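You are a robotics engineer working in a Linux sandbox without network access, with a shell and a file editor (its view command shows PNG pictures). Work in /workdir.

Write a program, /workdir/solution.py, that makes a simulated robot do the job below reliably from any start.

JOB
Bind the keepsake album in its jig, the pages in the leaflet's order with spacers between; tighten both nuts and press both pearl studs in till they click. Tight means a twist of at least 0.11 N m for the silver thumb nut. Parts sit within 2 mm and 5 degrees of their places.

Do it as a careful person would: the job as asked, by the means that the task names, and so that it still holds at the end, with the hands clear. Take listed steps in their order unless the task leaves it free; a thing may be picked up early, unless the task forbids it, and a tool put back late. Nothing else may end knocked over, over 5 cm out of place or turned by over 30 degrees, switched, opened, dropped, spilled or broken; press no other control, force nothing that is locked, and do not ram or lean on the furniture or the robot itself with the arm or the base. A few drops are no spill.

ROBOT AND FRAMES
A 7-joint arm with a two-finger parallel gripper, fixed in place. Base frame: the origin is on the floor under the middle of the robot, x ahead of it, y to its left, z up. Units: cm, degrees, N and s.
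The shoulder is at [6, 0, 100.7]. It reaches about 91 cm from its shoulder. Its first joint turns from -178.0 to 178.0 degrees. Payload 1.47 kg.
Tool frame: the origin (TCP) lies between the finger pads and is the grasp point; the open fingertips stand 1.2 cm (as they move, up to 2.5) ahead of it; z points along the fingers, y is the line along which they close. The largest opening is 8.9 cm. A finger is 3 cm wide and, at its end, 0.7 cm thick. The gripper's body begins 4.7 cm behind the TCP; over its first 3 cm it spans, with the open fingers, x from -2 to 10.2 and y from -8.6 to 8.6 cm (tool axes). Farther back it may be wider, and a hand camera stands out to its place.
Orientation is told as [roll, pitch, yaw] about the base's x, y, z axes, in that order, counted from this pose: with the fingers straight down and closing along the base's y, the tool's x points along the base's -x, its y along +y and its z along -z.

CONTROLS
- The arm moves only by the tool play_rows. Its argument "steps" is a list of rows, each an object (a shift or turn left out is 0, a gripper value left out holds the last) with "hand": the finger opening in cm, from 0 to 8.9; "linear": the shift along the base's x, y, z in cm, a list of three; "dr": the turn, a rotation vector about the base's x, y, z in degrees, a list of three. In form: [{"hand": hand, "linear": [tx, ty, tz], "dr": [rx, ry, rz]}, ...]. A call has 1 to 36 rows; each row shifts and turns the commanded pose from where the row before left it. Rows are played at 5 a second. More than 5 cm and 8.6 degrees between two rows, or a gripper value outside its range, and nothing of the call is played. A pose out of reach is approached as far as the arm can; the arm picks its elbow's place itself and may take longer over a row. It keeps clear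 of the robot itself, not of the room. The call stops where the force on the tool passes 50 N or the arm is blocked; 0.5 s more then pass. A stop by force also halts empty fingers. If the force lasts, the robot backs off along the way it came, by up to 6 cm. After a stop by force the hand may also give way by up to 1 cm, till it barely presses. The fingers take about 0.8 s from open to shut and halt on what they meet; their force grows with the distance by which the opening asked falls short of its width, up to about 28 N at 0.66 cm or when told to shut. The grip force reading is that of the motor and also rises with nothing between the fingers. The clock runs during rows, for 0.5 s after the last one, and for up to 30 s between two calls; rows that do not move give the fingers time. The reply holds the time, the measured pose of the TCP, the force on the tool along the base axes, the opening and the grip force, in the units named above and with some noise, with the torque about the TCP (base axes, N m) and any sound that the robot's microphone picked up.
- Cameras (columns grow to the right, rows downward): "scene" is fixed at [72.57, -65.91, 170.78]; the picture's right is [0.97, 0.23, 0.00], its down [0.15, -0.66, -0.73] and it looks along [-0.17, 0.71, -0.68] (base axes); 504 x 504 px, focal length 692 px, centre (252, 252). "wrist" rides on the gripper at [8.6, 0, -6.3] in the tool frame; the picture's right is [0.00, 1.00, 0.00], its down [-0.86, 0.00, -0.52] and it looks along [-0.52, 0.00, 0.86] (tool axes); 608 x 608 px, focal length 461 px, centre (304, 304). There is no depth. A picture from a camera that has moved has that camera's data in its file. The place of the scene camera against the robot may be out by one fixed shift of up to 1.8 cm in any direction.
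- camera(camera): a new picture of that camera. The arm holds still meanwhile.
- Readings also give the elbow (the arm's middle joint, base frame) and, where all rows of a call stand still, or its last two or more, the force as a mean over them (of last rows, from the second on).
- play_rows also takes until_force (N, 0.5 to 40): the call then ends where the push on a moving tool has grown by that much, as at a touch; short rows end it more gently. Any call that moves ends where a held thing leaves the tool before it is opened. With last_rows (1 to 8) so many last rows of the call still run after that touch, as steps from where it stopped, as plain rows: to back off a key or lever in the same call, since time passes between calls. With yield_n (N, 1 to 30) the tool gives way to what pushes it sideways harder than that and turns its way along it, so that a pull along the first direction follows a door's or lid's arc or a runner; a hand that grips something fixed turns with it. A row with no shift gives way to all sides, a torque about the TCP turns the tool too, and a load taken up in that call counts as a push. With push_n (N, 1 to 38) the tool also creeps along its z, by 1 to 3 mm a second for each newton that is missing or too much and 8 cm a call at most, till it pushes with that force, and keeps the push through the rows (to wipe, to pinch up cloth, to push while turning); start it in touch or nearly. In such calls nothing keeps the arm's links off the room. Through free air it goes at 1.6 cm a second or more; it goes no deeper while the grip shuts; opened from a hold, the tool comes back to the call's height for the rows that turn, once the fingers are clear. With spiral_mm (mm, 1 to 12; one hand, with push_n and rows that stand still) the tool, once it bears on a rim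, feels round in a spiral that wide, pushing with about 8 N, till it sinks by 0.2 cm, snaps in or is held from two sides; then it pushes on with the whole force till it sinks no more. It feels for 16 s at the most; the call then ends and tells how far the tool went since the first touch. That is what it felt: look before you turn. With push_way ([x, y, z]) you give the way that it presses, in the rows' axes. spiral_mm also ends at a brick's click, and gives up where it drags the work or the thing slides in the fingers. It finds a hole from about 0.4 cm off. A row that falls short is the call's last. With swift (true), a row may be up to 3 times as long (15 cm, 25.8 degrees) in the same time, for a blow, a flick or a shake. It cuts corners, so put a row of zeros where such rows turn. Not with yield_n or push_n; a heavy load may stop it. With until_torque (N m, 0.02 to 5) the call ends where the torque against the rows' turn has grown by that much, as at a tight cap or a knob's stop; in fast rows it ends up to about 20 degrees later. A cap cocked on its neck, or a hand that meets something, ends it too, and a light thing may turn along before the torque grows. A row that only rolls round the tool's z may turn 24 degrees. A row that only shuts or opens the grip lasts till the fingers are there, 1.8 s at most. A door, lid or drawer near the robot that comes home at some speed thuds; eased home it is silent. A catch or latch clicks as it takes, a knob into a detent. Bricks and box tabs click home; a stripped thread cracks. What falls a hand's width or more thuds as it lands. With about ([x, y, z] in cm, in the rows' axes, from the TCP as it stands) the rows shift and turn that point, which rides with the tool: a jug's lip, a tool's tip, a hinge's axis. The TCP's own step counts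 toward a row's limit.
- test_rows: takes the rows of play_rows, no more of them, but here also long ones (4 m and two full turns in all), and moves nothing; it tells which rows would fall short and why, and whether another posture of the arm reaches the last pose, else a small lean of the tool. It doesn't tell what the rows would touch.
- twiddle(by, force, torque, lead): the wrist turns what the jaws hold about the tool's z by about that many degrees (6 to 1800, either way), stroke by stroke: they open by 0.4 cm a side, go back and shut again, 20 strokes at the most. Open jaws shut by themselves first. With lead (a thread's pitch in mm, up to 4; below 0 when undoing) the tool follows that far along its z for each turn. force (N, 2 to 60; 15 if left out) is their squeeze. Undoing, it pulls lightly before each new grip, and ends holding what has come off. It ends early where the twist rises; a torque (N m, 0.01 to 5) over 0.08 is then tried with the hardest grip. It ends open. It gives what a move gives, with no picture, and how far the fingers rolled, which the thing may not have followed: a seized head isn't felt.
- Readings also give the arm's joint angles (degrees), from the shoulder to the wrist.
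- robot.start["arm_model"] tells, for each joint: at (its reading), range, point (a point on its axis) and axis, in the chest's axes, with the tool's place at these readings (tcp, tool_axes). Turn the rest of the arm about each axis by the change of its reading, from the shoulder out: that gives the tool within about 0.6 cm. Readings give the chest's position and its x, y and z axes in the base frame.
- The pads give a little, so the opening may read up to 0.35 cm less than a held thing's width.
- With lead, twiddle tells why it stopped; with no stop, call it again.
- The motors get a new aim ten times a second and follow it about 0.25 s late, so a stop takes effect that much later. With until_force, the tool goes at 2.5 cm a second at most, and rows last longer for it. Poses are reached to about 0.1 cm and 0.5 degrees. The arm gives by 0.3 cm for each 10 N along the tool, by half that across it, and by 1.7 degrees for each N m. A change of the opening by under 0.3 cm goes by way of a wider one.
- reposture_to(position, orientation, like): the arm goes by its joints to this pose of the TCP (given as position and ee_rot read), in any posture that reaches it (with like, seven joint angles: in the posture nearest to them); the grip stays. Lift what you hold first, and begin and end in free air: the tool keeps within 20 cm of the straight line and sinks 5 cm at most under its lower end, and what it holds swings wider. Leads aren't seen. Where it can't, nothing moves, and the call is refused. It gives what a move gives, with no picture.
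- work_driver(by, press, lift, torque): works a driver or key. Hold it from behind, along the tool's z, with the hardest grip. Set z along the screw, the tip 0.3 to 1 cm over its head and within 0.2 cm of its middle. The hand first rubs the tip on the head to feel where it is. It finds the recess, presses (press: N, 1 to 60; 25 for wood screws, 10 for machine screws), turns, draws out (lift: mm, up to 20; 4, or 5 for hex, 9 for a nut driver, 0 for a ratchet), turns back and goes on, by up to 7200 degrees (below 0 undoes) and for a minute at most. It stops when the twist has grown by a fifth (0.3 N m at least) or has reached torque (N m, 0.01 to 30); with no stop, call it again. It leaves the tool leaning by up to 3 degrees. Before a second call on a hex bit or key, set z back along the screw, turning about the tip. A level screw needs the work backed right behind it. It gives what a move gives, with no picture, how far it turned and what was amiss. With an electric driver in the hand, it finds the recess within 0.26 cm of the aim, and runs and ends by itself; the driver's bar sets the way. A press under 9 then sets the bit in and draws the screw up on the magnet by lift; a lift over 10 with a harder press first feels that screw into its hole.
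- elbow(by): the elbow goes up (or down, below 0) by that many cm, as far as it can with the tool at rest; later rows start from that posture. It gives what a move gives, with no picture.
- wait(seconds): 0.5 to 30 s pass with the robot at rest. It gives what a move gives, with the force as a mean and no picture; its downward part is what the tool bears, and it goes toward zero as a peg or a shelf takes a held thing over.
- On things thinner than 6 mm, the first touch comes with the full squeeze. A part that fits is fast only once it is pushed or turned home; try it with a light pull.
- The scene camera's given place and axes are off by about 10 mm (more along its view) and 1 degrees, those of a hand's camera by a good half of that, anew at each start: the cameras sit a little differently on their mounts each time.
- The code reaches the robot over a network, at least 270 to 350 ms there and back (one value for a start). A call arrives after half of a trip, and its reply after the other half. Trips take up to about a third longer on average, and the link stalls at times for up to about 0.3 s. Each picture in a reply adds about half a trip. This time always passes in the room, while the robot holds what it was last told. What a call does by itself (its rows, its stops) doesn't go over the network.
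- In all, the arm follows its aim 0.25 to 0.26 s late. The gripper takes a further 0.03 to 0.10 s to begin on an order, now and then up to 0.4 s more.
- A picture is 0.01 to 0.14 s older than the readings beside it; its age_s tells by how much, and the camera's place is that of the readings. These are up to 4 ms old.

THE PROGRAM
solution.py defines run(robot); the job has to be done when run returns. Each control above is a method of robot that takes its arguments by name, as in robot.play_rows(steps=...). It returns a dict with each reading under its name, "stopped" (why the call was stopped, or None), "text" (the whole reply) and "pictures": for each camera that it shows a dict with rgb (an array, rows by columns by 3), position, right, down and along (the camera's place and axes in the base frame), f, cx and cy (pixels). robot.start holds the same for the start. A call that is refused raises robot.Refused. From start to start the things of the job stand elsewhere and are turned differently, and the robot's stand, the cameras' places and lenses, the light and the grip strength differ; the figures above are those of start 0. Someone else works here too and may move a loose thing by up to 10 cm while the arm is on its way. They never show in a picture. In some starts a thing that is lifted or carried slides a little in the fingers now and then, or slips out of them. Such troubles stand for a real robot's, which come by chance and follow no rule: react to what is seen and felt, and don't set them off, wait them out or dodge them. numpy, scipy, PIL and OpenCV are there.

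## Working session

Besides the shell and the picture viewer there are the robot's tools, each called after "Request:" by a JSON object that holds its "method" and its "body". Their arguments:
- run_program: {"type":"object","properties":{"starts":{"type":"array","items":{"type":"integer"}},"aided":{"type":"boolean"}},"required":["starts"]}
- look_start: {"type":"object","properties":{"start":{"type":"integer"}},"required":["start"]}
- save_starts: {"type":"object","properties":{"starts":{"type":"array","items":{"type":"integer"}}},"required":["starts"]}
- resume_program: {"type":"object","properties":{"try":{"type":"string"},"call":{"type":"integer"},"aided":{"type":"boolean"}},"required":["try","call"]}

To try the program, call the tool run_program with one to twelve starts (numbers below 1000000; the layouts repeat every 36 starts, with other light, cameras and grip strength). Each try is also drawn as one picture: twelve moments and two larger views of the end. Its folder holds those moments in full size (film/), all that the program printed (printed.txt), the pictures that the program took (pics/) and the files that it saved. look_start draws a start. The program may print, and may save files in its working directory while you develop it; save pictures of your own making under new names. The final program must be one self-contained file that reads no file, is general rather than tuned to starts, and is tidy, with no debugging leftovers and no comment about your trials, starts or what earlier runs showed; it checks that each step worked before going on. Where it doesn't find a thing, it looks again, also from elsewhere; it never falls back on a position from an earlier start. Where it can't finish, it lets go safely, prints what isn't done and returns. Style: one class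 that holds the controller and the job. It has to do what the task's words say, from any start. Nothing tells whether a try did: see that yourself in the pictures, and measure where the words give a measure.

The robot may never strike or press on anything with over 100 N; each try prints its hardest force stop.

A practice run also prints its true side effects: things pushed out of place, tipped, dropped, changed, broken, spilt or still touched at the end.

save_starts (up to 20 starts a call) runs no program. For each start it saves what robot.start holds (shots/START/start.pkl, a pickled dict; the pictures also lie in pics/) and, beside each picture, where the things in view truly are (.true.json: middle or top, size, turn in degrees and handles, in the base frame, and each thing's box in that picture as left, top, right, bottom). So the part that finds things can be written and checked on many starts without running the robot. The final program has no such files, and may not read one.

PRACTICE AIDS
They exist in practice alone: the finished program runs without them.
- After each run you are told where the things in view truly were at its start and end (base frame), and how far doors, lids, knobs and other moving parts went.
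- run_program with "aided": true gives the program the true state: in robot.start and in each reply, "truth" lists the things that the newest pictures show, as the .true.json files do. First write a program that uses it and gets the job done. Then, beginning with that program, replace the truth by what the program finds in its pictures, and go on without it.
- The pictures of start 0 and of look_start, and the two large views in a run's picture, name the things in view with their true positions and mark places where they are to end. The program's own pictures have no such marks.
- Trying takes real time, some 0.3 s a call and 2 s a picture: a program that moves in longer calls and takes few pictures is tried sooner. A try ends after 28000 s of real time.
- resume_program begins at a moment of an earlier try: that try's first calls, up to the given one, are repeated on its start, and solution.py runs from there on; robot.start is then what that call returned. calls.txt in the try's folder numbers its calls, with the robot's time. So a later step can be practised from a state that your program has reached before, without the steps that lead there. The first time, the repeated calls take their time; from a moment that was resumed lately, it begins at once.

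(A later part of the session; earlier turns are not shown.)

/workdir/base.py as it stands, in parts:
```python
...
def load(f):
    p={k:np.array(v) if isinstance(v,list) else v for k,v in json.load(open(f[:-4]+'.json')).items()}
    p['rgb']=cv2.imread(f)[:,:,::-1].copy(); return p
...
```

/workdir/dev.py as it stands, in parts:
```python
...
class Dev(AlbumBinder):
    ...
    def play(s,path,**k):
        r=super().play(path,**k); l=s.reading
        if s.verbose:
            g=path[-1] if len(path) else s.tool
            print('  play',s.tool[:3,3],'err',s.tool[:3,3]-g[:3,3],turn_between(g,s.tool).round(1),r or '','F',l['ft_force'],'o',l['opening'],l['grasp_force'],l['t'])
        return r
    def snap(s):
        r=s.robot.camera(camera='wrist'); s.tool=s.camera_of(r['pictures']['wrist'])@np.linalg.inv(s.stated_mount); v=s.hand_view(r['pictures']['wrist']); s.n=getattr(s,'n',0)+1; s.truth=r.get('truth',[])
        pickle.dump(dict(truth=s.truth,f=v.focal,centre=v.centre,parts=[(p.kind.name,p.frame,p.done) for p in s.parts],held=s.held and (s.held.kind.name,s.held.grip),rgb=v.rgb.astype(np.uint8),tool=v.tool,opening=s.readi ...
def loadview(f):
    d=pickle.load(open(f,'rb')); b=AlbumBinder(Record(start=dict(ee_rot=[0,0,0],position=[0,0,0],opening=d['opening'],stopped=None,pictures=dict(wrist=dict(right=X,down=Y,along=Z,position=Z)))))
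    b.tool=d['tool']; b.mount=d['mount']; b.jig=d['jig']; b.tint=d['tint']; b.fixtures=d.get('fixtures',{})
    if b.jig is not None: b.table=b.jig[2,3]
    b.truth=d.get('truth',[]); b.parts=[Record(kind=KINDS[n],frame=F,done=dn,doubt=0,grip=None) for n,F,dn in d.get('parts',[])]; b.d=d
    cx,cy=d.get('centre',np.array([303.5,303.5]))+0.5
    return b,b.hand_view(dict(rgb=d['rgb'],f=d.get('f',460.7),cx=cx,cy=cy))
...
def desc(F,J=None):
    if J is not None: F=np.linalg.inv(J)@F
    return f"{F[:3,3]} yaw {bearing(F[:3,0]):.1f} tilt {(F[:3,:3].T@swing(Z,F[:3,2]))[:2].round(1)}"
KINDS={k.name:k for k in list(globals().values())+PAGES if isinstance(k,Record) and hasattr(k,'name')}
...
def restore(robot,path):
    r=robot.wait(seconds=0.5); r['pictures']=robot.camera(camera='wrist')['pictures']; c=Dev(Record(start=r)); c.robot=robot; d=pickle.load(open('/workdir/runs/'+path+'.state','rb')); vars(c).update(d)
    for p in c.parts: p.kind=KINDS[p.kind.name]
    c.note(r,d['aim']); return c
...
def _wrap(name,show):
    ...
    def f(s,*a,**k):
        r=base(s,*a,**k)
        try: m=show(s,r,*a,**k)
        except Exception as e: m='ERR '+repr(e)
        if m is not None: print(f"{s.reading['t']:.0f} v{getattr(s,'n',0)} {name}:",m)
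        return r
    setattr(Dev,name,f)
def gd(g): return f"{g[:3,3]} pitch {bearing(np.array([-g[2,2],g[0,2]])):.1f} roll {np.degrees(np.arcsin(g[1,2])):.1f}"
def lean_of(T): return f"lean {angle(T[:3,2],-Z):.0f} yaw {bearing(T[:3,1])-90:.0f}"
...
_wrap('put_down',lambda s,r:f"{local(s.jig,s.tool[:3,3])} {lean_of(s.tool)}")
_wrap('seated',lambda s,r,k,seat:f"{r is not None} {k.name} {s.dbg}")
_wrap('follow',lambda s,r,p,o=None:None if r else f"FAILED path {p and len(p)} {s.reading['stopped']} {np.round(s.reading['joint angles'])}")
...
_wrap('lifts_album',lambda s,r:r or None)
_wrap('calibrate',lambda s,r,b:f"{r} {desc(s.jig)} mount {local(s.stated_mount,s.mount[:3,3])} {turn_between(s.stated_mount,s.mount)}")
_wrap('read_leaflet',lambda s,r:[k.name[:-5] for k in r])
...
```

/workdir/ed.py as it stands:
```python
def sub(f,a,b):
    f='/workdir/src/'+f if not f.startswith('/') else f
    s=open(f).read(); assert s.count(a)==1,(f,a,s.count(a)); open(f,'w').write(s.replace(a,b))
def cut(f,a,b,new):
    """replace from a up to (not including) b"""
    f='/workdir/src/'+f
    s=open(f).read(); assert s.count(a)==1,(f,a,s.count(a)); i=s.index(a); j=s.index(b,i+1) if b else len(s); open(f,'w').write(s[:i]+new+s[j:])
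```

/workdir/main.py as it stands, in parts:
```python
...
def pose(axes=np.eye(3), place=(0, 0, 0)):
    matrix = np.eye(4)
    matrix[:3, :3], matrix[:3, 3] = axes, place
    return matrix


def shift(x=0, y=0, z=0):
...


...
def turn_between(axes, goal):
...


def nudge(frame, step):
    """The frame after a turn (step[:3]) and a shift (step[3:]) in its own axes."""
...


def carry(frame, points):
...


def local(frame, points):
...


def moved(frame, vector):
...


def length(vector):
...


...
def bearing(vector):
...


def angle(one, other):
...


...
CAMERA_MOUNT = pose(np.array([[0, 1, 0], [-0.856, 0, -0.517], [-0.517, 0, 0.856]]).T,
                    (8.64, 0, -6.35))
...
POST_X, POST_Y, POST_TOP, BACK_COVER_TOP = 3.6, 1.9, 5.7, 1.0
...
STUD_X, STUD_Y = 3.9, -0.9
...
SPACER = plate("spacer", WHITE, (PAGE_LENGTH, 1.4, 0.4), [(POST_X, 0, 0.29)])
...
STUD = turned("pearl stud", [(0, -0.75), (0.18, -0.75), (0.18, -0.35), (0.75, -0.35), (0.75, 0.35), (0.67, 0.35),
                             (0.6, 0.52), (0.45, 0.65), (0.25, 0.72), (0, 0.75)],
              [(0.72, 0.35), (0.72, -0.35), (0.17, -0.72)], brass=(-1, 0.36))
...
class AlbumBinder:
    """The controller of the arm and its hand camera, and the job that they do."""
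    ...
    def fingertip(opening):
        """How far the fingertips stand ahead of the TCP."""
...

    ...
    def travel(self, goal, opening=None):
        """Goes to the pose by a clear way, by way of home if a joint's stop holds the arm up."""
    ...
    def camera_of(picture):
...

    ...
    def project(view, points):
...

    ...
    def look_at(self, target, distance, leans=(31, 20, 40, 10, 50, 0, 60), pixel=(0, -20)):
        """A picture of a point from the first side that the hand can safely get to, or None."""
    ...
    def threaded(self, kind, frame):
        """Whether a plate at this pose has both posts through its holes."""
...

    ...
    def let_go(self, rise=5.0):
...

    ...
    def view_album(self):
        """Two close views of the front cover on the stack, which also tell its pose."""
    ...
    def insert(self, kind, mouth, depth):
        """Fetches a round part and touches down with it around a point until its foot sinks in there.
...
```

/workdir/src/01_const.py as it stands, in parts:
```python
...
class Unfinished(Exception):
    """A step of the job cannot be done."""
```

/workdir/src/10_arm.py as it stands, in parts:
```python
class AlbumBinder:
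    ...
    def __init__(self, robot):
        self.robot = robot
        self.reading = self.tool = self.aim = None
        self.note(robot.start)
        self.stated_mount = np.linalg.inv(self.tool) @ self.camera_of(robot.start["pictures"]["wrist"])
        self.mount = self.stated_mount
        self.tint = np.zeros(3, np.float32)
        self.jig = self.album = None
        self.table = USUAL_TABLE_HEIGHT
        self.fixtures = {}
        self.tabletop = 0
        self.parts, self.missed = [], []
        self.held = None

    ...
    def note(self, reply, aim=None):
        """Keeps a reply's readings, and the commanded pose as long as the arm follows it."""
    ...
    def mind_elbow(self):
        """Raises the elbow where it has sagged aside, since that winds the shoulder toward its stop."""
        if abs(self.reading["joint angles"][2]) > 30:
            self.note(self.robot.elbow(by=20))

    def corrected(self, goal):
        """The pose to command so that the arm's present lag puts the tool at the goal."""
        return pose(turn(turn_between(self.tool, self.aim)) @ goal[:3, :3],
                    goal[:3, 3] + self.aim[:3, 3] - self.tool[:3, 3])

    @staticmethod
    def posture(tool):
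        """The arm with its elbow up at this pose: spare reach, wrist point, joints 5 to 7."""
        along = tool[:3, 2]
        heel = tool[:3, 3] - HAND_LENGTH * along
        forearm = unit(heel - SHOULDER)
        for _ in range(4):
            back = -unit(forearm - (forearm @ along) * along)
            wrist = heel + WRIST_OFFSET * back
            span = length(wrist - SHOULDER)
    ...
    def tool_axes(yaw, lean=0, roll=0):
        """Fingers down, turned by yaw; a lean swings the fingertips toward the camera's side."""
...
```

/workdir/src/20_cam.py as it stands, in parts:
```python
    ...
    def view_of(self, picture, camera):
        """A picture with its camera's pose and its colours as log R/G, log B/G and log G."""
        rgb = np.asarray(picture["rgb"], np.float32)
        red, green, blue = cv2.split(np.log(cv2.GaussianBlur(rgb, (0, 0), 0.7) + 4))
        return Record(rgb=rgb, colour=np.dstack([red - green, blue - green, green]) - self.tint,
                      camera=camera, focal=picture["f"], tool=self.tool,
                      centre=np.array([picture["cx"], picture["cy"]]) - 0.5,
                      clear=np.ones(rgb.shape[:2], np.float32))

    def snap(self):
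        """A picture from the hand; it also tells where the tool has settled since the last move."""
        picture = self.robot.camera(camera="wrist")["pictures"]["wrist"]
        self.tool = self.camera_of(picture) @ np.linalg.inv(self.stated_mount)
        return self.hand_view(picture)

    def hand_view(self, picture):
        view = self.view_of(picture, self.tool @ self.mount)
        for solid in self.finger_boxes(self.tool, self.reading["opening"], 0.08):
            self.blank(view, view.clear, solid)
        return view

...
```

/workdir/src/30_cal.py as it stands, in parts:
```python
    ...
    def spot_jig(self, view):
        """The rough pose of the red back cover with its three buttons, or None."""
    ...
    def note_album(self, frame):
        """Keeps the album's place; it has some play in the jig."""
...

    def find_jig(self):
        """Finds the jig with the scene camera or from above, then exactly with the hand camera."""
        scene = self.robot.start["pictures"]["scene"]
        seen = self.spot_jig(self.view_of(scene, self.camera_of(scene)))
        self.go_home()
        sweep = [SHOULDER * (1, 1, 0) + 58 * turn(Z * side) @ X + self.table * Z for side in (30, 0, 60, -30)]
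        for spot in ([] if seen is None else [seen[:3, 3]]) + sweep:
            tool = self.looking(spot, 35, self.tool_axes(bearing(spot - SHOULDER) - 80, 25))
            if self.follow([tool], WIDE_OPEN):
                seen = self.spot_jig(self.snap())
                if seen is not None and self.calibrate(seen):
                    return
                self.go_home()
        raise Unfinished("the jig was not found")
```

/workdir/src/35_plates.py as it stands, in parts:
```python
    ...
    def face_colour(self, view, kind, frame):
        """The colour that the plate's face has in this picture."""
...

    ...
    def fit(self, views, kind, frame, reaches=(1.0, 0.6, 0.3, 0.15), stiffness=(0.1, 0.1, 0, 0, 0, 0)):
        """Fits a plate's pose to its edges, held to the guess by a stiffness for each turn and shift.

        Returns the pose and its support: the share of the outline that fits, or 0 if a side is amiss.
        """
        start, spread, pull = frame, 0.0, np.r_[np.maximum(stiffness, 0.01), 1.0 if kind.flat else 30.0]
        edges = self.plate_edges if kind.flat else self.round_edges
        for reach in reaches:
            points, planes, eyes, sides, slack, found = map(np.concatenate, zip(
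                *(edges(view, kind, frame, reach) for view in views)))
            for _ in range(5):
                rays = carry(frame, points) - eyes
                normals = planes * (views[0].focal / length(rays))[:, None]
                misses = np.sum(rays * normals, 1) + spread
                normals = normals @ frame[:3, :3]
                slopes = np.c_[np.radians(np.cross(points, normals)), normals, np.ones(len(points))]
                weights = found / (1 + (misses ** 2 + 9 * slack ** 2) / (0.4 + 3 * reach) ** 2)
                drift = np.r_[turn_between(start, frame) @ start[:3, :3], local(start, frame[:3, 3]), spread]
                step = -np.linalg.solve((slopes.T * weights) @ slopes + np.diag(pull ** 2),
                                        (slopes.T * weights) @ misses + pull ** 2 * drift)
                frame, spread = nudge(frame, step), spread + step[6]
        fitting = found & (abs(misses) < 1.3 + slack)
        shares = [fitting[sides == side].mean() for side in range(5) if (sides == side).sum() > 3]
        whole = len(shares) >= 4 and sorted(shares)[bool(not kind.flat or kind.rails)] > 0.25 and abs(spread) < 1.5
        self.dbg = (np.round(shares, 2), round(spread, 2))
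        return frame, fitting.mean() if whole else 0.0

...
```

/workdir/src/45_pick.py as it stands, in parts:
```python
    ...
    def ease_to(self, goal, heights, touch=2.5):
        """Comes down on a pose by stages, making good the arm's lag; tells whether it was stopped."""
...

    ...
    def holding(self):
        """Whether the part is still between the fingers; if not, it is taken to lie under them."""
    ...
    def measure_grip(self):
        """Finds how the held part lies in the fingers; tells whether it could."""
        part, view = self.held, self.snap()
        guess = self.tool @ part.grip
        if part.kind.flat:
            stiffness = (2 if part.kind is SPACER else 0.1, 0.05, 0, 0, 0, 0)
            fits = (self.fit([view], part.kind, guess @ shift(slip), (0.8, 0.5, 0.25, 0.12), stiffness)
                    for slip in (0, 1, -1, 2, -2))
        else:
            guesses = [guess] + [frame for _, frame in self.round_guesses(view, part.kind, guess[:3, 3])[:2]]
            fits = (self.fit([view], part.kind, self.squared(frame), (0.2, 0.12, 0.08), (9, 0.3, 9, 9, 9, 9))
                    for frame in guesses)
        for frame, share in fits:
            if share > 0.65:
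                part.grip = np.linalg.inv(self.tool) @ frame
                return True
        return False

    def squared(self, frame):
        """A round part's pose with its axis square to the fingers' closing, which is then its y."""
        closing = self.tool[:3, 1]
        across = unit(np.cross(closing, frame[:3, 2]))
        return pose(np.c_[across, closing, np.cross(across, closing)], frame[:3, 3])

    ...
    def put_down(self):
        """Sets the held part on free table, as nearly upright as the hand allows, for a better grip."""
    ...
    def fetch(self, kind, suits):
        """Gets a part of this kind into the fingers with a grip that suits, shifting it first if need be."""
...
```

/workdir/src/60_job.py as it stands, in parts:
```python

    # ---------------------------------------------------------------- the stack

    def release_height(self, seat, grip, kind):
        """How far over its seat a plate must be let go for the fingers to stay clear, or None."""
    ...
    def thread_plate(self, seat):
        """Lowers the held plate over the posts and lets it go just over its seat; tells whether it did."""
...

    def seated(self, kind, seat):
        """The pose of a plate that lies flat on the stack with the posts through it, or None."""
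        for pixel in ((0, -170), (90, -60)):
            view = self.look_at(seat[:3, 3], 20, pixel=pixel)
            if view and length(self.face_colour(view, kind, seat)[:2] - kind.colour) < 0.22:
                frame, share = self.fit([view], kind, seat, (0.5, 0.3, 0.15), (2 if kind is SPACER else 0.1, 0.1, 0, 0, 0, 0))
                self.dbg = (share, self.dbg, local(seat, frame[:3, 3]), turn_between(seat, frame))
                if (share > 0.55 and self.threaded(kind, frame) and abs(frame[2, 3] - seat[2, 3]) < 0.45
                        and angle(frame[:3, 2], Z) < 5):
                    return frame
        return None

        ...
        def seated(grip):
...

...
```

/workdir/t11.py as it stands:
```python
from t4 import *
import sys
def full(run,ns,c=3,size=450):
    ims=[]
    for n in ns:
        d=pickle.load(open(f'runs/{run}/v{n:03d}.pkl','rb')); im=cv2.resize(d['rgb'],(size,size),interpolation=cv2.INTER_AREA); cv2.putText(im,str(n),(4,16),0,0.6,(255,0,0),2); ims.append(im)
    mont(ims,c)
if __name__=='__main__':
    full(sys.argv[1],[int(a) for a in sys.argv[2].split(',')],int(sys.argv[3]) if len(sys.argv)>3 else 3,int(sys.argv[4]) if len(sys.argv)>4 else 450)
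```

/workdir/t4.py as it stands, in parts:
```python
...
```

View /workdir/v/m.png

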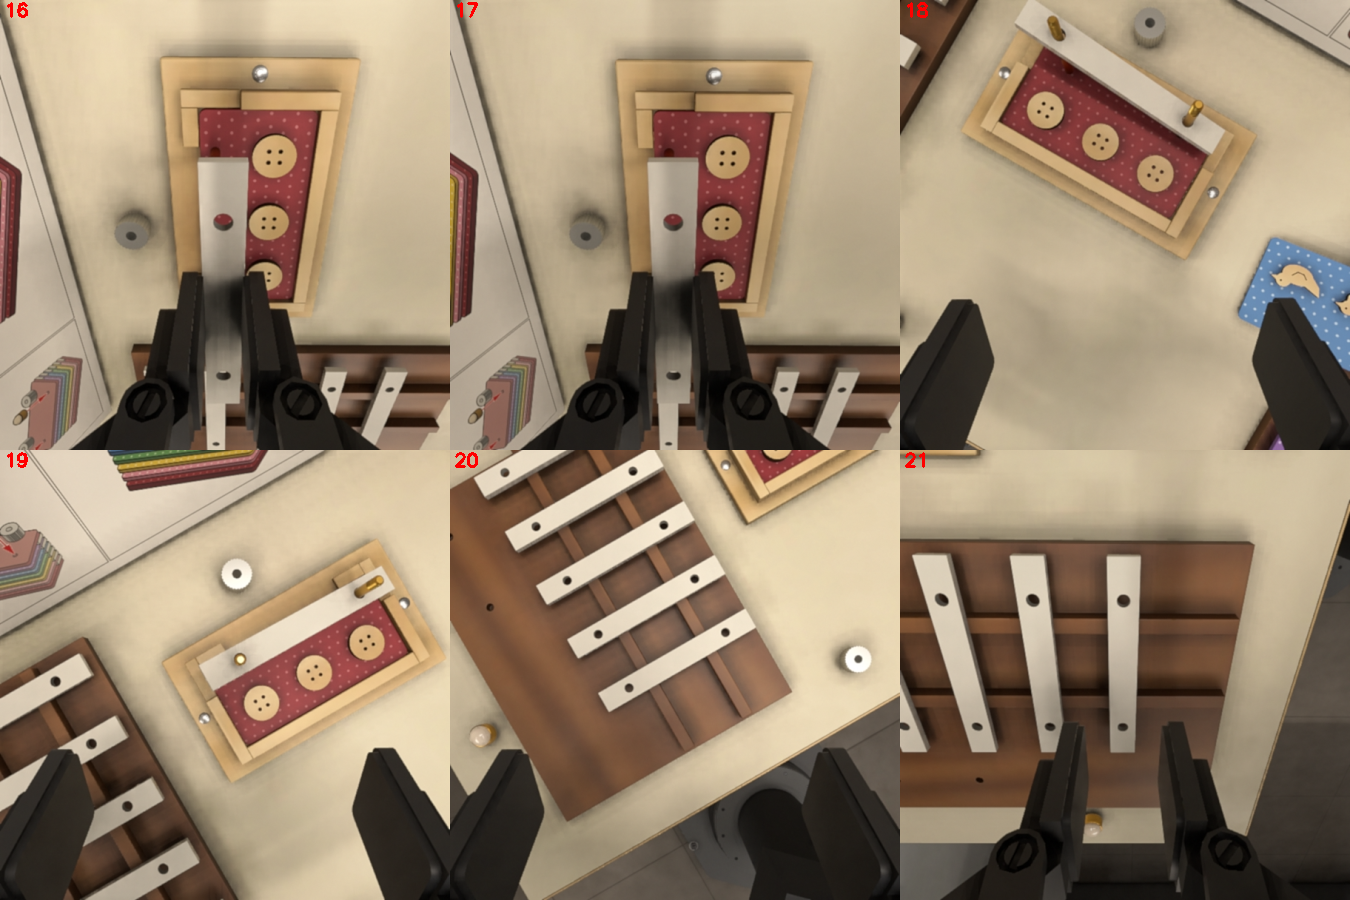

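```bash
cd /workdir; cat > t15.py <<'E'
from t4 import *
import glob,sys
def overp(b,v,kind,F,z=1):
    im=cv2.resize(v.rgb,None,fx=z,fy=z,interpolation=cv2.INTER_CUBIC)
    for x in (b.project(v,carry(F,kind.outline))+0.5)*z-0.5: cv2.circle(im,tuple((x*16).astype(int)),18,(0,255,0),-1,cv2.LINE_AA,4)
    return im
if __name__=='__main__':
  for f in sorted(glob.glob('runs/027_start34/v*.pkl')):
    b,v=loadview(f)
    if not b.d['held']: continue
    k=KINDS[b.d['held'][0]]; g=b.d['held'][1]; o=f[-7:-4]+' '+gd(g)
    for st,re in (((2,0.05,0,0,0,0),(0.8,0.5,0.25,0.12)),((2,0.5,0,0,0,0),(0.3,0.2,0.12))):
        F,q=b.fit([v],k,b.tool@g,re,st); o+=f" | {gd(np.linalg.inv(b.tool)@F)[:30]} {q:.2f} {b.dbg[0]}"
    print(o)
E
python t15.py
```

```text
016 [0.03 0.01 2.01] pitch -0.2 roll -0.4 | [-0.05 -0.07  2.02] pitch 0.4  0.86 [1.   1.   1.   0.42 0.92] | [-0.05 -0.07  2.02] pitch 0.3  0.86 [1.   1.   1.   0.42 0.92]
017 [-0.05 -0.07  2.02] pitch 0.4 roll -0.4 | [-0.06 -0.07  2.03] pitch 0.3  0.00 [1.   1.   1.   0.25 0.92] | [-0.06 -0.07  2.03] pitch 0.3  0.00 [1.   1.   1.   0.25 0.92]
022 [-0.03 -0.    2.12] pitch -0.1 roll 0.3 | [-0.15 -0.07  2.07] pitch 0.1  1.00 [1. 1. 1. 1. 1.] | [-0.15 -0.07  2.07] pitch 0.1  1.00 [1. 1. 1. 1. 1.]
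025 [-0.03 -0.04  2.28] pitch 0.0 roll 0.3 | [ 0.06 -0.07  2.23] pitch 0.1  0.97 [1.   0.91 1.   1.   0.96] | [ 0.06 -0.07  2.23] pitch 0.1  0.97 [1.   0.91 1.   1.   0.96]
030 [-0.11  0.01  2.22] pitch -0.0 roll 0.1 | [-0.   -0.07  2.17] pitch 0.1  0.99 [1.   1.   1.   1.   0.96] | [-0.   -0.07  2.17] pitch 0.1  0.98 [1.   1.   1.   1.   0.96]
033 [ 0.03 -0.16  2.3 ] pitch 0.0 roll 0.1 | [ 0.14 -0.07  2.2 ] pitch -0.1 0.98 [1.   1.   1.   1.   0.96] | [ 0.14 -0.07  2.2 ] pitch -0.1 0.98 [1.   1.   1.   1.   0.96]
036 [ 0.05 -0.05  2.25] pitch -0.1 roll -0.2 | [ 0.17 -0.07  2.18] pitch 0.0  0.98 [1.   1.   1.   1.   0.96] | [ 0.17 -0.07  2.18] pitch -0.0 0.98 [1.   1.   1.   1.   0.96]
039 [-0.01 -0.02  2.24] pitch -0.1 roll -0.3 | [ 0.1  -0.07  2.16] pitch -0.1 0.97 [1.   0.91 1.   1.   0.96] | [ 0.1  -0.07  2.16] pitch -0.1 0.98 [1.   1.   1.   1.   0.96]
048 [-0.03 -0.14  2.09] pitch -0.3 roll 0.6 | [-0.13 -0.07  2.07] pitch 0.2  0.97 [1.   1.   1.   0.83 1.  ] | [-0.13 -0.07  2.07] pitch 0.2  0.97 [1.   1.   1.   0.83 1.  ]
051 [-0.09  0.11  2.06] pitch 0.2 roll 3.0 | [ 0.02 -0.07  1.96] pitch -0.2 0.00 [1.   0.7  1.   0.   0.96] | [ 0.02 -0.07  1.96] pitch -0.1 0.00 [1.   0.7  1.   0.   0.96]
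054 [ 0.06 -0.11  2.09] pitch 0.2 roll 3.2 | [ 0.2  -0.07  2.02] pitch -0.3 0.00 [0.88 0.73 1.   0.   0.96] | [ 0.2  -0.07  2.02] pitch -0.3 0.00 [0.88 0.73 1.   0.   0.96]
057 [-0.01 -0.04  2.12] pitch -0.4 roll 2.2 | [ 0.15 -0.07  1.97] pitch -0.2 0.00 [0.88 0.67 1.   0.   0.96] | [ 0.15 -0.07  1.97] pitch -0.2 0.00 [0.88 0.67 1.   0.   0.96]
060 [0.03 0.   2.09] pitch 0.0 roll 3.5 | [ 0.15 -0.07  2.03] pitch -0.1 0.00 [1.   0.67 1.   0.   0.96] | [ 0.15 -0.07  2.03] pitch -0.1 0.00 [1.   0.67 1.   0.   0.96]
063 [-0.05 -0.03  2.07] pitch 0.1 roll 2.4 | [ 0.06 -0.07  2.04] pitch 0.2  0.00 [1.   0.8  1.   0.   0.96] | [ 0.06 -0.07  2.04] pitch 0.2  0.00 [1.   0.8  1.   0.   0.96]
```

```bash
cd /workdir; cat > t16.py <<'E'
from dev import *
import glob,json
np.set_printoptions(precision=3)
for run in ('022_start34','019_start72','019_start87'):
    js=sorted(glob.glob(f'runs/{run}/pics/*wrist.json')); vs=sorted(glob.glob(f'runs/{run}/v*.pkl'))
    Cs=[AlbumBinder.camera_of(json.load(open(j))) for j in js]
    P=[]
    for f in vs:
        T=pickle.load(open(f,'rb'))['tool']; C=min(Cs,key=lambda C:np.abs(C-T@CAMERA_MOUNT).sum()); P.append((T,C))
    def res(x,use):
        W=nudge(np.eye(4),x[6:]*use); M=nudge(CAMERA_MOUNT,x[:6])
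        return np.array([np.r_[(W@T@M-C)[:3,3],turn_between(W@T@M,C)*0.3] for T,C in P])
    for use in(0,1):
        x=least_squares(lambda x:res(x,use).ravel(),np.zeros(12)).x; print(run,len(P),use,x,res(x,use).std(0))
E
python t16.py
```

```text
022_start34 67 0 [ 0.077  0.077 -0.092  0.028  0.068 -0.011  0.     0.     0.     0.     0.     0.   ] [0.043 0.049 0.026 0.027 0.02  0.037]
022_start34 67 1 [ 0.016  0.068 -0.063 -0.018 -0.006  0.076  0.043 -0.053  0.03   0.087 -0.042  0.025] [0.029 0.045 0.027 0.024 0.02  0.037]
019_start72 19 0 [-0.007 -0.067 -0.031 -0.037  0.047  0.001  0.     0.     0.     0.     0.     0.   ] [0.037 0.043 0.024 0.015 0.016 0.01 ]
019_start72 19 1 [ 0.008 -0.044 -0.015 -0.007 -0.013  0.042 -0.001  0.052  0.012 -0.172 -0.072  0.097] [0.018 0.016 0.026 0.011 0.014 0.01 ]
019_start87 27 0 [-0.005 -0.035 -0.005 -0.055 -0.03  -0.015  0.     0.     0.     0.     0.     0.   ] [0.043 0.031 0.023 0.009 0.011 0.011]
019_start87 27 1 [-0.006 -0.027  0.005 -0.003 -0.013  0.046  0.013  0.011  0.008 -0.04   0.103  0.065] [0.015 0.017 0.018 0.009 0.009 0.011]
```

```bash
cd /workdir; cat >> t16.py <<'E'
    if run[:3]=='022':
        calls=[l.split()[-1] for l in open(f'runs/{run}/calls.txt')]; prev=[calls[i-1] for i in range(258,len(calls)) if calls[i]=='camera']
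        x=least_squares(lambda x:res(x,1).ravel(),np.zeros(12),loss='cauchy',f_scale=0.02).x; print(x); r=res(x,1)
        for k in set(prev): m=np.array([p==k for p in prev[:len(r)]]); print(k,m.sum(),np.sqrt((r[m]**2).mean(0)))
        print(r[16],prev[16]); break
E
python t16.py | tail -n 4
```

```text
[ 0.018  0.042 -0.051 -0.01  -0.013  0.073  0.022 -0.069  0.043  0.108 -0.103  0.018]
elbow 58 [0.03  0.051 0.03  0.025 0.021 0.04 ]
play_rows 9 [0.025 0.017 0.014 0.007 0.016 0.009]
[ 0.004  0.012 -0.021  0.001 -0.041 -0.   ] play_rows
```

```bash
cd /workdir; python - <<'E'
from ed import *
cut('20_cam.py','    @staticmethod\n    def camera_of','        rgb = np.asarray','''    def view_of(self, picture, camera=None):
        """A picture with its camera's pose and its colours as log R/G, log B/G and log G."""
        if camera is None:
            axes = np.array([picture[key] for key in ("right", "down", "along")]).T
            camera = pose(axes, picture["position"])
''')
cut('20_cam.py','        """A picture from the hand; it also','    def hand_view','''        return self.hand_view(self.robot.camera(camera="wrist")["pictures"]["wrist"])

''')
sub('30_cal.py','''        scene = self.robot.start["pictures"]["scene"]
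        seen = self.spot_jig(self.view_of(scene, self.camera_of(scene)))
''','''        seen = self.spot_jig(self.view_of(self.robot.start["pictures"]["scene"]))
''')
sub('10_arm.py','''        self.stated_mount = np.linalg.inv(self.tool) @ self.camera_of(robot.start["pictures"]["wrist"])
        self.mount = self.stated_mount
''','''        self.mount = CAMERA_MOUNT
''')
sub('30_cal.py','self.mount = self.stated_mount','self.mount = CAMERA_MOUNT')
sub('10_arm.py','''            self.note(self.robot.elbow(by=20))
''','''            self.note(self.robot.elbow(by=20))
            self.play([])
''')
sub('/workdir/dev.py',''' s.tool=s.camera_of(r['pictures']['wrist'])@np.linalg.inv(s.stated_mount);''','')
sub('/workdir/dev.py',''' r['pictures']=robot.camera(camera='wrist')['pictures'];''','')
sub('/workdir/dev.py','''{local(s.stated_mount,s.mount[:3,3])} {turn_between(s.stated_mount,s.mount)}''','''{local(CAMERA_MOUNT,s.mount[:3,3])} {turn_between(CAMERA_MOUNT,s.mount)}''')
cut('/../dev.py','        if s.verbose:','        return r\n    def snap','''        g=path[-1] if len(path) else s.tool
        with open('log.txt','a') as f: print(f"{l['t']:.0f} play",s.tool[:3,3] if s.jig is None else local(s.jig,s.tool[:3,3]),'lag',local(s.aim,s.tool[:3,3]) if not r else '',turn_between(g,s.tool).round(1),(r or '')[:40],'F',l['ft_force'],'o',l['opening'],np.round(l['joint angles']).astype(int),file=f)
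''')
sub('/workdir/dev.py','''        if m is not None: print(f"{s.reading['t']:.0f} v{getattr(s,'n',0)} {name}:",m)
''','''        if m is not None:
            m=f"{s.reading['t']:.0f} v{getattr(s,'n',0)} {name}: {m}"; print(m)
            with open('log.txt','a') as f: print(m,file=f)
''')
sub('35_plates.py','''        whole = len(shares) >= 4 and sorted(shares)[bool(not kind.flat or kind.rails)] > 0.25 and abs(spread) < 1.5
''','''        lenient = bool(not kind.flat or kind.rails or fitting[sides == 4].sum() > max(9, 0.75 * (sides == 4).sum()))
        whole = len(shares) >= 4 and sorted(shares)[lenient] > 0.25 and abs(spread) < 1.5
''')
sub('35_plates.py','''or 0 if a side is amiss.''','''or 0 if sides are amiss.''')
cut('45_pick.py','        for frame, share in fits:','    def squared','''        support = 0.7
        for frame, share in fits:
            if share > support:
                part.grip, support = np.linalg.inv(self.tool) @ frame, share
            if support > 0.82:
                break
        return support > 0.7

''')
cut('60_job.py','    def seated(self','    # ------','''    def on_posts(self, kind, seat):
        """The pose of a plate that has the posts through it, at its seat or hanging over it, or None."""
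        stiffness = (2 if kind is SPACER else 0.1, 0.1, 0, 0, 0, 0)
        for pixel in ((0, -170), (90, -60)):
            view, fits = self.look_at(seat[:3, 3], 20, pixel=pixel), []
            for height in np.arange(0, self.table + POST_TOP + 0.4 - seat[2, 3], 0.8) if view else ():
                guess = moved(seat, height * Z)
                if length(self.face_colour(view, kind, guess)[:2] - kind.colour) < 0.22:
                    frame, share = self.fit([view], kind, guess, (0.5, 0.3, 0.15), stiffness)
                    if share > 0.55 and self.threaded(kind, frame) and frame[2, 3] > seat[2, 3] - 0.35:
                        fits.append((share, frame))
                        if share > 0.85:
                            break
            if fits:
                return max(fits, key=lambda fit: fit[0])[1]
        return None

    def press_down(self, top):
        """Pushes whatever hangs on the posts down to that height, with a fingertip outside each post."""
        tool = pose(self.tool_axes(bearing(self.album[:3, 0]) - 90),
                    carry(self.album, (0, POST_Y + 0.7, top + self.fingertip(8.4))))
        above = moved(tool, (POST_TOP + 1 - top) * Z)
        if self.travel(above, 8.4):
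            self.ease_to(tool, np.linspace(POST_TOP + 0.6 - top, 0.05, 4), 6)
            self.play([above], step=1.5)

    def stack(self, kind, top):
        """Puts the next plate on the posts, with its upper face at that height."""
        def seat():
            return self.album @ shift(0, POST_Y if kind is SPACER else 0, top)

        for _ in range(5):
            part = self.fetch(kind, lambda grip: self.release_height(seat(), grip, kind) is not None)
            self.thread_plate(seat())
            if self.holding():
                self.put_down()
                continue
            for _ in range(3):
                frame = self.on_posts(kind, seat())
                if frame is None:
                    break
                if frame[2, 3] < self.table + top + 0.3 and angle(frame[:3, 2], Z) < 4:
                    if kind is not SPACER:
                        self.note_album(frame)
                    part.frame, part.done = seat(), True
                    return
                self.press_down(top)
        raise Unfinished(f"a {kind.name} would not go onto the posts")

''')
sub('/workdir/dev.py','''_wrap('seated',lambda s,r,k,seat:f"{r is not None} {k.name} {s.dbg}")''','''_wrap('on_posts',lambda s,r,k,seat:f"{k.name} {r is not None and desc(r,seat)} {s.dbg[0]}")
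_wrap('press_down',lambda s,r,t:f"{t}")''')
E
./build.sh; python -c "import dev"
```

```text
(no output)
```

Request:
{"method": "run_program", "body": {"starts": [34], "aided": true}}

```text
start 34: the program ran to its end; ended at 1343 s after 466 calls; force stops 0; side effects: album front is still touched; album stud is still touched; picture: runs/028_start34/film.png
truly, at the start (base frame, cm): spacer strip middle [27.2, 30.5, 75.8], turned -45.0 degrees; pink page middle [74.6, -1.3, 75.9], turned -33.0 degrees; spacer strip middle [30.0, 33.3, 75.8], turned -45.0 degrees; yellow page middle [67.9, 16.7, 75.9], turned -45.0 degrees; spacer strip middle [32.9, 36.1, 75.8], turned -45.0 degrees; green page middle [65.8, -4.5, 75.9], turned -45.0 degrees; spacer strip middle [35.7, 39.0, 75.8], turned -45.0 degrees; blue page middle [58.9, 15.2, 75.8], turned 141.0 degrees; spacer strip middle [38.5, 41.8, 75.8], turned -45.0 degrees; purple page middle [56.2, 5.2, 75.9], turned -45.0 degrees; spacer strip middle [41.4, 44.6, 75.8], turned -45.0 degrees; front cover middle [79.3, 8.9, 75.8], turned -45.0 degrees; silver thumb nut middle [52.6, 33.9, 74.5], turned -107.0 degrees; pearl stud middle [42.2, 55.7, 74.8], turned 35.0 degrees; page rest middle [66.8, 6.1, 74.8], turned -45.0 degrees; back cover middle [48.8, 28.7, 77.2], turned -45.0 degrees
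truly, at the end (base frame, cm): spacer strip middle [50.1, 30.1, 75.2], turned -45.0 degrees; pink page middle [48.7, 28.8, 75.7], turned -45.0 degrees; spacer strip middle [50.1, 30.1, 75.8], turned -45.0 degrees; yellow page middle [48.8, 28.8, 76.3], turned -45.0 degrees; spacer strip middle [50.1, 30.1, 76.4], turned -45.0 degrees; green page middle [48.8, 28.8, 76.9], turned -45.0 degrees; spacer strip middle [50.1, 30.1, 77.0], turned -45.0 degrees; blue page middle [48.7, 28.8, 77.6], turned -45.0 degrees; spacer strip middle [50.0, 30.1, 77.6], turned -45.0 degrees; purple page middle [48.7, 28.8, 78.2], turned -45.0 degrees; spacer strip middle [50.0, 30.1, 78.3], turned -45.0 degrees; front cover middle [48.7, 28.8, 78.7], turned -45.0 degrees; silver thumb nut middle [47.5, 32.6, 79.4], turned 163.0 degrees; pearl stud middle [45.3, 31.0, 79.3], turned -31.0 degrees; silver thumb nut middle [52.6, 27.6, 79.4], turned -36.0 degrees; back cover middle [48.7, 28.8, 77.2], turned -45.0 degrees
 6.45  0.74] yaw 45.0 tilt [ 0. -0.] lean 0 yaw 15 d0.40 o1.81 [-0.01  0.    2.38] pitch -0.1 roll 0.2
1051 v72 measure_grip: True [ 0.05 -0.01  2.36] pitch 0.7 roll -0.0 (array([1.  , 1.  , 1.  , 0.93]), np.float64(0.0))
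1062 v72 ease_to: stopped at [0.01 0.   0.09] F [-0.3, -0.1, 1.6] stopped in row 3: the force on the tool 
1072 v74 ease_to: stopped at [-0.03 -0.02 -0.37] F [0.1, -0.1, -0.8] stopped in row 6: the force on the tool 
1072 v74 insert: True thumb nut mouth [3.65 1.99 5.74] foot [3.61 1.96 5.37]
1145 twiddle [3.66 2.04 8.07] fingers rolled: 1100.0 | strokes: 7
1214 twiddle [3.61 1.99 7.82] fingers rolled: 1080.0 | strokes: 7
1246 twiddle [3.65 1.99 7.8 ] fingers rolled: 184.0 | strokes: 4 | stopped: the twist at the wrist rose to the torque asked for
1248 v74 tighten: True [ 3.71  2.02 11.82] joints allow a turn about the tool's z of: [150.0, -240.0]
SAVED s15 t 1249.5
1260 v76 view_album: [-0.11  0.13  4.95] yaw -0.9 tilt [-3.4  0. ]
1273 v78 examine: True pearl stud [-30.51  -7.74   0.7 ] yaw 45.0 tilt [-0. -0.]
1299 v79 grip_at: True pearl stud [-30.51  -7.74   0.7 ] yaw 45.0 tilt [-0. -0.] lean 0 yaw -135 d0.24 o1.43 [-0.02 -0.06  2.29] pitch 0.2 roll 0.4
1303 v80 measure_grip: True [ 0.01 -0.01  2.23] pitch 1.4 roll 0.0 (array([1., 1., 1., 1.]), np.float64(0.0))
1314 v80 ease_to: stopped at [ 0.01  0.03 -0.03] F [-0.2, 0.1, 1.3] stopped in row 4: the force on the tool 
1324 v82 ease_to: stopped at [ 0.02 -0.07 -0.34] F [0.0, -0.3, 0.5] stopped in row 6: the force on the tool 
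1324 v82 insert: True pearl stud mouth [-4.02 -0.71  5.01] foot [-4.   -0.8   4.67]
SAVED stud t 1325.6
6 [-4.01 -0.81  7.53] [-1.6, -1.0, 8.4] joints allow a turn about the tool's z of: [180.0, -210.0]
1328 v83 measure_grip: True [ 0.15 -0.01  2.11] pitch 2.6 roll -0.0 (array([0.5 , 0.8 , 0.91, 0.92]), np.float64(0.0))
12 [-4.01 -0.81  7.51] [-1.7, -1.3, 10.9] joints allow a turn about the tool's z of: [220.0, -210.0]
1333 v84 measure_grip: True [ 0.22 -0.01  2.03] pitch 2.7 roll 0.0 (array([0.57, 0.5 , 0.9 , 0.54]), np.float64(0.0))
20 [-4.02 -0.8   7.51] [-4.8, -4.5, 20.8] joints allow a turn about the tool's z of: [220.0, -210.0]
1338 v85 measure_grip: True [ 0.26 -0.01  1.98] pitch 3.3 roll 0.0 (array([0.67, 0.8 , 0.91, 0.91]), np.float64(0.0))
28 [-4.02 -0.79  7.49] [-8.5, -6.1, 29.1] joints allow a turn about the tool's z of: [220.0, -210.0]
1342 v86 measure_grip: True [ 0.29 -0.01  1.93] pitch 2.6 roll 0.0 (array([0.67, 0.8 , 0.91, 0.91]), np.float64(0.0))
```

```bash
cd /workdir; cat runs/028_start34/printed.txt | grep -v SAVED | sed 's/(array(//; s/np.float64//; s/stopped in row.*//' | cut -c1-150 | head -n 62 | awk 'NR!=3'; grep wait runs/028_start34/calls.txt | tr '\n' ';'; python t11.py 028_start34 76,80,82,86 4 400
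```

```text
34 v8 calibrate: True [48.71 28.64 74.01] yaw -45.0 tilt [0. 0.] mount [-0.02  0.07 -0.32] [-0.47  0.1   0.  ]
43 v9 read_leaflet: ['pink', 'yellow', 'green', 'blue', 'purple']
113 v15 grip_at: True spacer [-16.53 -13.91   2.07] yaw 0.1 tilt [0.1 0.5] lean 1 yaw -45 d0.55 o1.4 [0.04 0.02 1.97] pitch -0.0 roll -0.4
117 v16 measure_grip: True [ 0.02 -0.01  1.99] pitch 0.6 roll -0.4 [1.  , 1.  , 1.  , 1.  , 0.96]), (-0.07))
141 v17 on_posts: spacer [0.01 0.08 0.09] yaw 0.1 tilt [ 0.  -0.4] [0.92 1.   1.   1.   0.79]
150 v18 pick: False pink page [39.47 -2.84  1.89] yaw 12.1 tilt [-1.6 -7.2]
167 v19 grip_at: True pink page [39.46 -2.85  1.9 ] yaw 12.1 tilt [-1.5 -7. ] lean 0 yaw -33 d0.35 o5.18 [-0.    0.02  1.98] pitch 7.1 roll 1.4
172 v20 measure_grip: True [-0.01 -0.01  2.05] pitch 7.5 roll 1.5 [1.  , 1.  , 1.  , 0.75, 0.91]), (-0.16))
195 v21 on_posts: pink page [-0.01  0.13 -0.01] yaw -0.5 tilt [0.2 0.6] [0.92 1.   1.   1.   0.92]
214 v22 grip_at: True spacer [-16.56  -9.88   2.11] yaw 0.1 tilt [0.5 0.7] lean 1 yaw -45 d0.55 o1.4 [-0.02  0.06  2.  ] pitch 0.3 roll -0.4
218 v23 measure_grip: True [-0.06 -0.01  2.06] pitch 1.1 roll -0.4 [1.  , 1.  , 1.  , 1.  , 0.92]), (-0.12))
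241 v24 on_posts: spacer [ 0.07 -0.06  0.13] yaw -0.2 tilt [ 0.  -0.6] [0.83 1.   1.   1.   0.79]
260 v25 grip_at: True yellow page [21.96  5.12  1.86] yaw -0.4 tilt [0.  0.2] lean 0 yaw -45 d0.55 o5.21 [ 1.59 -0.02  1.69] pitch 0.3 roll -0.0
264 v26 measure_grip: True [ 1.58 -0.01  1.67] pitch 0.4 roll -0.2 [1.  , 1.  , 0.83, 1.  , 1.  ]), (-0.4))
286 v27 on_posts: yellow page [0.11 0.02 0.06] yaw 0.1 tilt [0.1 0.4] [0.88 1.   1.   1.   1.  ]
305 v28 grip_at: True spacer [-16.55  -5.91   2.11] yaw 0.0 tilt [0.4 0.8] lean 1 yaw -45 d0.55 o1.38 [-0.05  0.07  2.02] pitch 0.0 roll -0.5
309 v29 measure_grip: True [-0.04 -0.01  2.06] pitch 0.5 roll -0.5 [1.  , 1.  , 1.  , 1.  , 0.96]), (-0.09))
319 v29 ease_to: stopped at [-0.04  0.11  1.92] F [-1.5, -0.8, -0.5] 
328 v30 on_posts: spacer [-0.07  0.04  0.14] yaw -0.1 tilt [ 0.  -0.4] [0.83 1.   1.   1.   0.75]
347 v31 grip_at: True green page [ 35.5  -11.34   1.89] yaw -0.4 tilt [-0.1  0.4] lean 0 yaw -45 d0.55 o5.2 [-0.08 -0.02  1.62] pitch 0.3 roll -0.3
352 v32 measure_grip: True [-0.04 -0.01  1.66] pitch 0.8 roll -1.0 [1.  , 1.  , 1.  , 0.83, 0.92]), (-0.17))
374 v33 on_posts: green page [-0.01  0.04  0.1 ] yaw 0.1 tilt [-0.7 -0.2] [0.88 1.   1.   1.   1.  ]
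393 v34 grip_at: True spacer [-16.53  -1.91   2.13] yaw 0.0 tilt [0.1 0.9] lean 1 yaw -45 d0.55 o1.41 [ 0.   -0.    2.02] pitch -0.0 roll -0.1
396 v35 measure_grip: True [-0.01 -0.01  2.1 ] pitch 0.7 roll -0.1 [1.  , 1.  , 1.  , 1.  , 0.92]), (-0.05))
404 v35 ease_to: stopped at [ 0.04  0.17 -0.02] F [-0.1, -0.1, -0.1] 
408 v36 measure_grip: True [ 0.   -0.01  2.09] pitch 0.7 roll -0.1 [1.  , 1.  , 1.  , 1.  , 0.92]), (-0.06))
430 v37 on_posts: spacer [-0.02 -0.06  0.15] yaw 0.1 tilt [-0.  -0.8] [0.88 1.   1.   1.   0.75]
452 v38 grip_at: True blue page [16.75 -2.3   1.81] yaw -174.2 tilt [ 1.6 15.9] lean 16 yaw -219 d0.55 o5.21 [ 2.55 -0.02  1.69] pitch 0.4 roll -1.8
460 v39 measure_grip: True [ 2.58 -0.01  1.7 ] pitch 0.4 roll -1.6 [1.  , 1.  , 0.92, 1.  , 0.82]), (0.09))
481 v40 on_posts: blue page [-0.01 -0.02  0.05] yaw 0.1 tilt [-0.2  0.1] [0.83 1.   1.   1.   1.  ]
500 v41 grip_at: True spacer [-16.56   2.11   2.11] yaw 0.0 tilt [-2.   0.8] lean 1 yaw -45 d0.55 o1.4 [-0.05 -0.02  2.05] pitch -0.1 roll 1.8
503 v42 measure_grip: True [-0.08 -0.01  2.11] pitch 0.5 roll 1.7 [1.  , 1.  , 1.  , 1.  , 0.92]), (-0.07))
524 v43 on_posts: spacer [-0.01 -0.09  0.16] yaw -0.5 tilt [-0.  -0.5] [0.83 1.   1.   1.   0.79]
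544 v44 grip_at: True purple page [ 21.89 -11.25   1.86] yaw -0.4 tilt [0.2 0.3] lean 0 yaw -45 d0.55 o5.21 [0.03 0.06 1.71] pitch -0.1 roll -0.2
548 v45 measure_grip: True [ 0.04 -0.01  1.73] pitch 0.4 roll -0.0 [1.  , 1.  , 1.  , 1.  , 0.92]), (-0.14))
568 v46 on_posts: purple page [0.02 0.   0.08] yaw 0.0 tilt [-0.  -0.2] [0.83 1.   0.92 1.   1.  ]
588 v47 grip_at: True spacer [-16.57   6.1    2.13] yaw -0.0 tilt [0.4 1. ] lean 1 yaw -45 d0.55 o1.42 [-0.   -0.06  2.01] pitch 0.4 roll -0.5
591 v48 measure_grip: True [-0.04 -0.01  2.08] pitch 1.1 roll -0.5 [1.  , 1.  , 1.  , 1.  , 0.92]), (-0.05))
612 v49 on_posts: spacer [-0.04 -0.03  0.13] yaw 0.1 tilt [-0.  -0.6] [0.92 1.   1.   1.   0.79]
631 v50 grip_at: True front cover [35.61  7.64  1.98] yaw 0.2 tilt [-0.2  0.3] lean 7 yaw -45 d0.55 o5.19 [-0.76 -0.04  1.86] pitch -7.0 roll 0.4
636 v51 measure_grip: True [-0.75 -0.01  1.87] pitch -6.6 roll 0.3 [1.  , 1.  , 1.  , 1.  , 0.88]), (0.27))
656 v52 on_posts: front cover [-0.02  0.01  0.06] yaw 0.1 tilt [-0.7  0.2] [0.92 1.   0.92 1.   0.92]
665 v54 view_album: [0.05 0.18 4.91] yaw -0.1 tilt [ 0.  -0.3]
683 v55 follow: FAILED path 14 None [ 22. -23.  32. 179.  -4.  -5.  28.]
696 v56 examine: True thumb nut [ -5.83 -15.92   0.6 ] yaw 45.0 tilt [-0. -0.]
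720 v57 grip_at: False thumb nut [ -5.7  -15.92   1.5 ] yaw 45.0 tilt [-0. -0.] lean 0 yaw -165 d0.40 o2.4 [0.1  0.05 2.13] pitch -0.3 roll -0.1
720 v57 pick: False thumb nut [ -5.7  -15.92   1.5 ] yaw 45.0 tilt [-0. -0.]
749 v60 lose: thumb nut was [ -5.7  -15.92   1.5 ] now [[-1.0, 6.5, 0.9], [0.7, -17.1, 0.9]]
749 v60 examine: False thumb nut [ -5.7  -15.92   1.5 ] yaw 45.0 tilt [-0. -0.]
764 v62 examine: True thumb nut [  0.72 -17.18   0.66] yaw 45.0 tilt [ 0. -0.]
790 v63 grip_at: True thumb nut [  0.72 -17.18   0.66] yaw 45.0 tilt [ 0. -0.] lean 0 yaw -105 d0.40 o1.76 [-0.07 -0.04  2.14] pitch -0.0 roll -0.1
796 v64 measure_grip: True [-0.01 -0.02  2.1 ] pitch 1.0 roll -0.0 [1., 1., 1., 1.]), (0.0))
808 v64 ease_to: stopped at [-0.07 -0.02  0.04] F [0.5, -0.2, 0.2] 
818 v66 ease_to: stopped at [-0.02 -0.01 -0.4 ] F [-0.7, 0.2, 0.1] 
818 v66 insert: True thumb nut mouth [-3.55  2.1   5.74] foot [-3.58  2.1   5.34]
891 twiddle [-3.73  2.04  8.18] fingers rolled: 1100.0 | strokes: 7
959 twiddle [-3.58  1.96  7.89] fingers rolled: 1080.0 | strokes: 7
988 twiddle [-3.53  2.    7.87] fingers rolled: 93.0 | strokes: 2 | stopped: the twist at the wrist rose to the torque asked for
989 v66 tighten: True [-3.51  2.   12.02] joints allow a turn about the tool's z of: [150.0, -240.0]
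1002 v68 view_album: [-0.03  0.15  4.95] yaw -0.6 tilt [-2.9 -0.3]
1014 v70 examine: True thumb nut [-1.02  6.45  0.74] yaw 45.0 tilt [ 0. -0.]
36 94.6 s wait;57 143.1 s wait;80 196.9 s wait;101 242.8 s wait;122 288.2 s wait;142 330.0 s wait;163 375.8 s wait;191 431.4 s wait;212 482.8 s wait;233 526.2 s wait;254 570.0 s wait;275 613.9 s wait;296 657.9 s wait;375 990.7 s wait;421 1249.5 s wait;458 1325.6 s wait;
```

View /workdir/v/m.png

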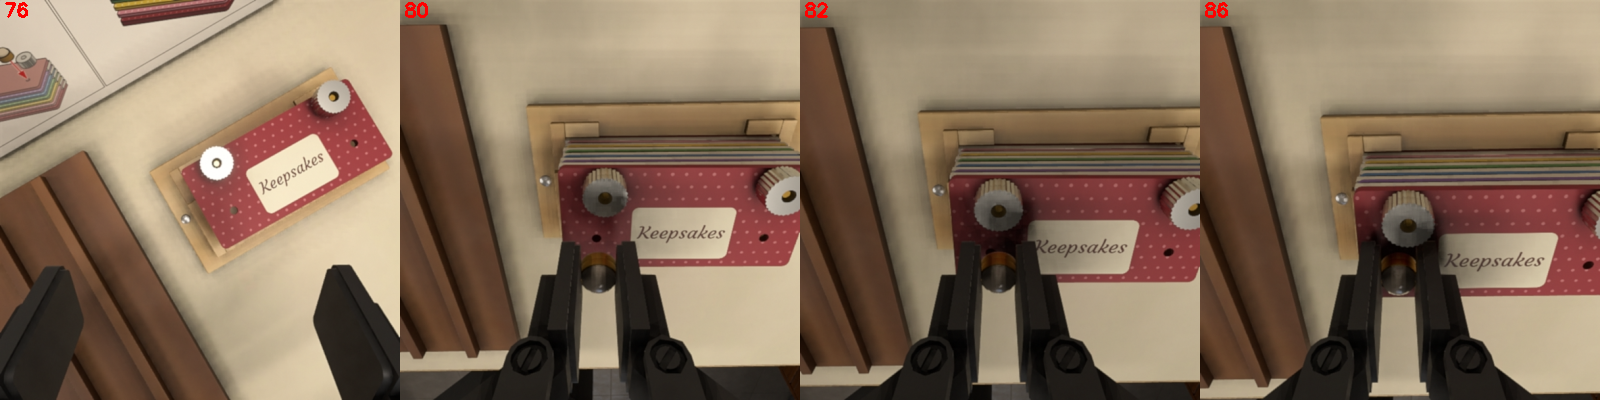

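```bash
cd /workdir; python - <<'E'
import pickle
for n in (76,86):
    print([(t['name'][:9],t['centre'][2],t['tilt']) for t in pickle.load(open(f'runs/028_start34/v{n:03d}.pkl','rb'))['truth']])
E
python - <<'E'
from ed import *
sub('/workdir/dev.py','''    def snap(s):''','''    def note(s,r,aim=None):
        known=('stopped','text','t','position','ee_rot','ft_force','mean force','wrist_torque','opening','grasp_force','joint angles','elbow','chest position','chest axes','truth','pictures','fingers rolled','strokes',"joints allow a turn about the tool's z of")
        odd={k:v for k,v in r.items() if k not in known}; t=r.get('text','')
        if odd or any(w in t for w in('sound','click','thud','crack')): print(r.get('t'),'HEARD',odd,[l for l in t.split('\\n') if any(w in l for w in('sound','click','thud','crack'))])
        return super().note(r,aim)
    def snap(s):''')
E
cat > solution.py <<'E'
import sys; sys.path.insert(0,'/workdir')
from dev import *
def run(robot):
    c=restore(robot,'028_start34/s15'); c.verbose=False; c.n=100; J=c.jig
    for x in (-STUD_X,STUD_X):
        views,C=c.view_album()
        part=c.insert(STUD,carry(C,(x,STUD_Y,0)),0.3)
        c.let_go(3)
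        tool=pose(c.tool_axes(bearing(c.album[:3,0])-90),carry(C,(x,STUD_Y-0.3,1.1+c.fingertip(0))))
        c.travel(moved(tool,1.5*Z),0); c.ease_to(tool,(0.8,0.4,-0.6),3); print('touch',c.tool[2,3]-tool[2,3])
        for f in (6,12,20,28,36):
            c.play([],rest=6,push_n=f); r=c.reading; print(f,local(tool,c.tool[:3,3]),r['ft_force'])
        c.play([moved(c.tool,3*Z)],step=1); part.done=True
    c.view_album(); print([(t['name'][:9],t['centre'],t['tilt']) for t in c.truth if 'stud' in t['name'] or 'cover' in t['name']])
E
```

```text
[('spacer st', 75.2, 0), ('pink page', 75.7, 0), ('spacer st', 75.8, 0), ('yellow pa', 76.3, 0), ('spacer st', 76.4, 1), ('green pag', 76.9, 1), ('spacer st', 77.0, 1), ('blue page', 77.6, 2), ('spacer st', 77.6, 2), ('purple pa', 78.2, 3), ('spacer st', 78.2, 3), ('front cov', 78.7, 3), ('silver th', 79.4, 0), ('silver th', 79.4, 0), ('pearl stu', 74.8, 0), ('back cove', 77.2, 0)]
[('spacer st', 75.2, 0), ('pink page', 75.7, 0), ('spacer st', 75.8, 0), ('yellow pa', 76.3, 1), ('spacer st', 76.4, 1), ('green pag', 76.9, 1), ('spacer st', 77.0, 1), ('blue page', 77.6, 1), ('spacer st', 77.6, 1), ('purple pa', 78.2, 1), ('spacer st', 78.3, 1), ('front cov', 78.7, 1), ('silver th', 79.4, 0), ('pearl stu', 79.3, 2), ('silver th', 79.4, 1), ('pearl stu', 74.8, 0)]
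```

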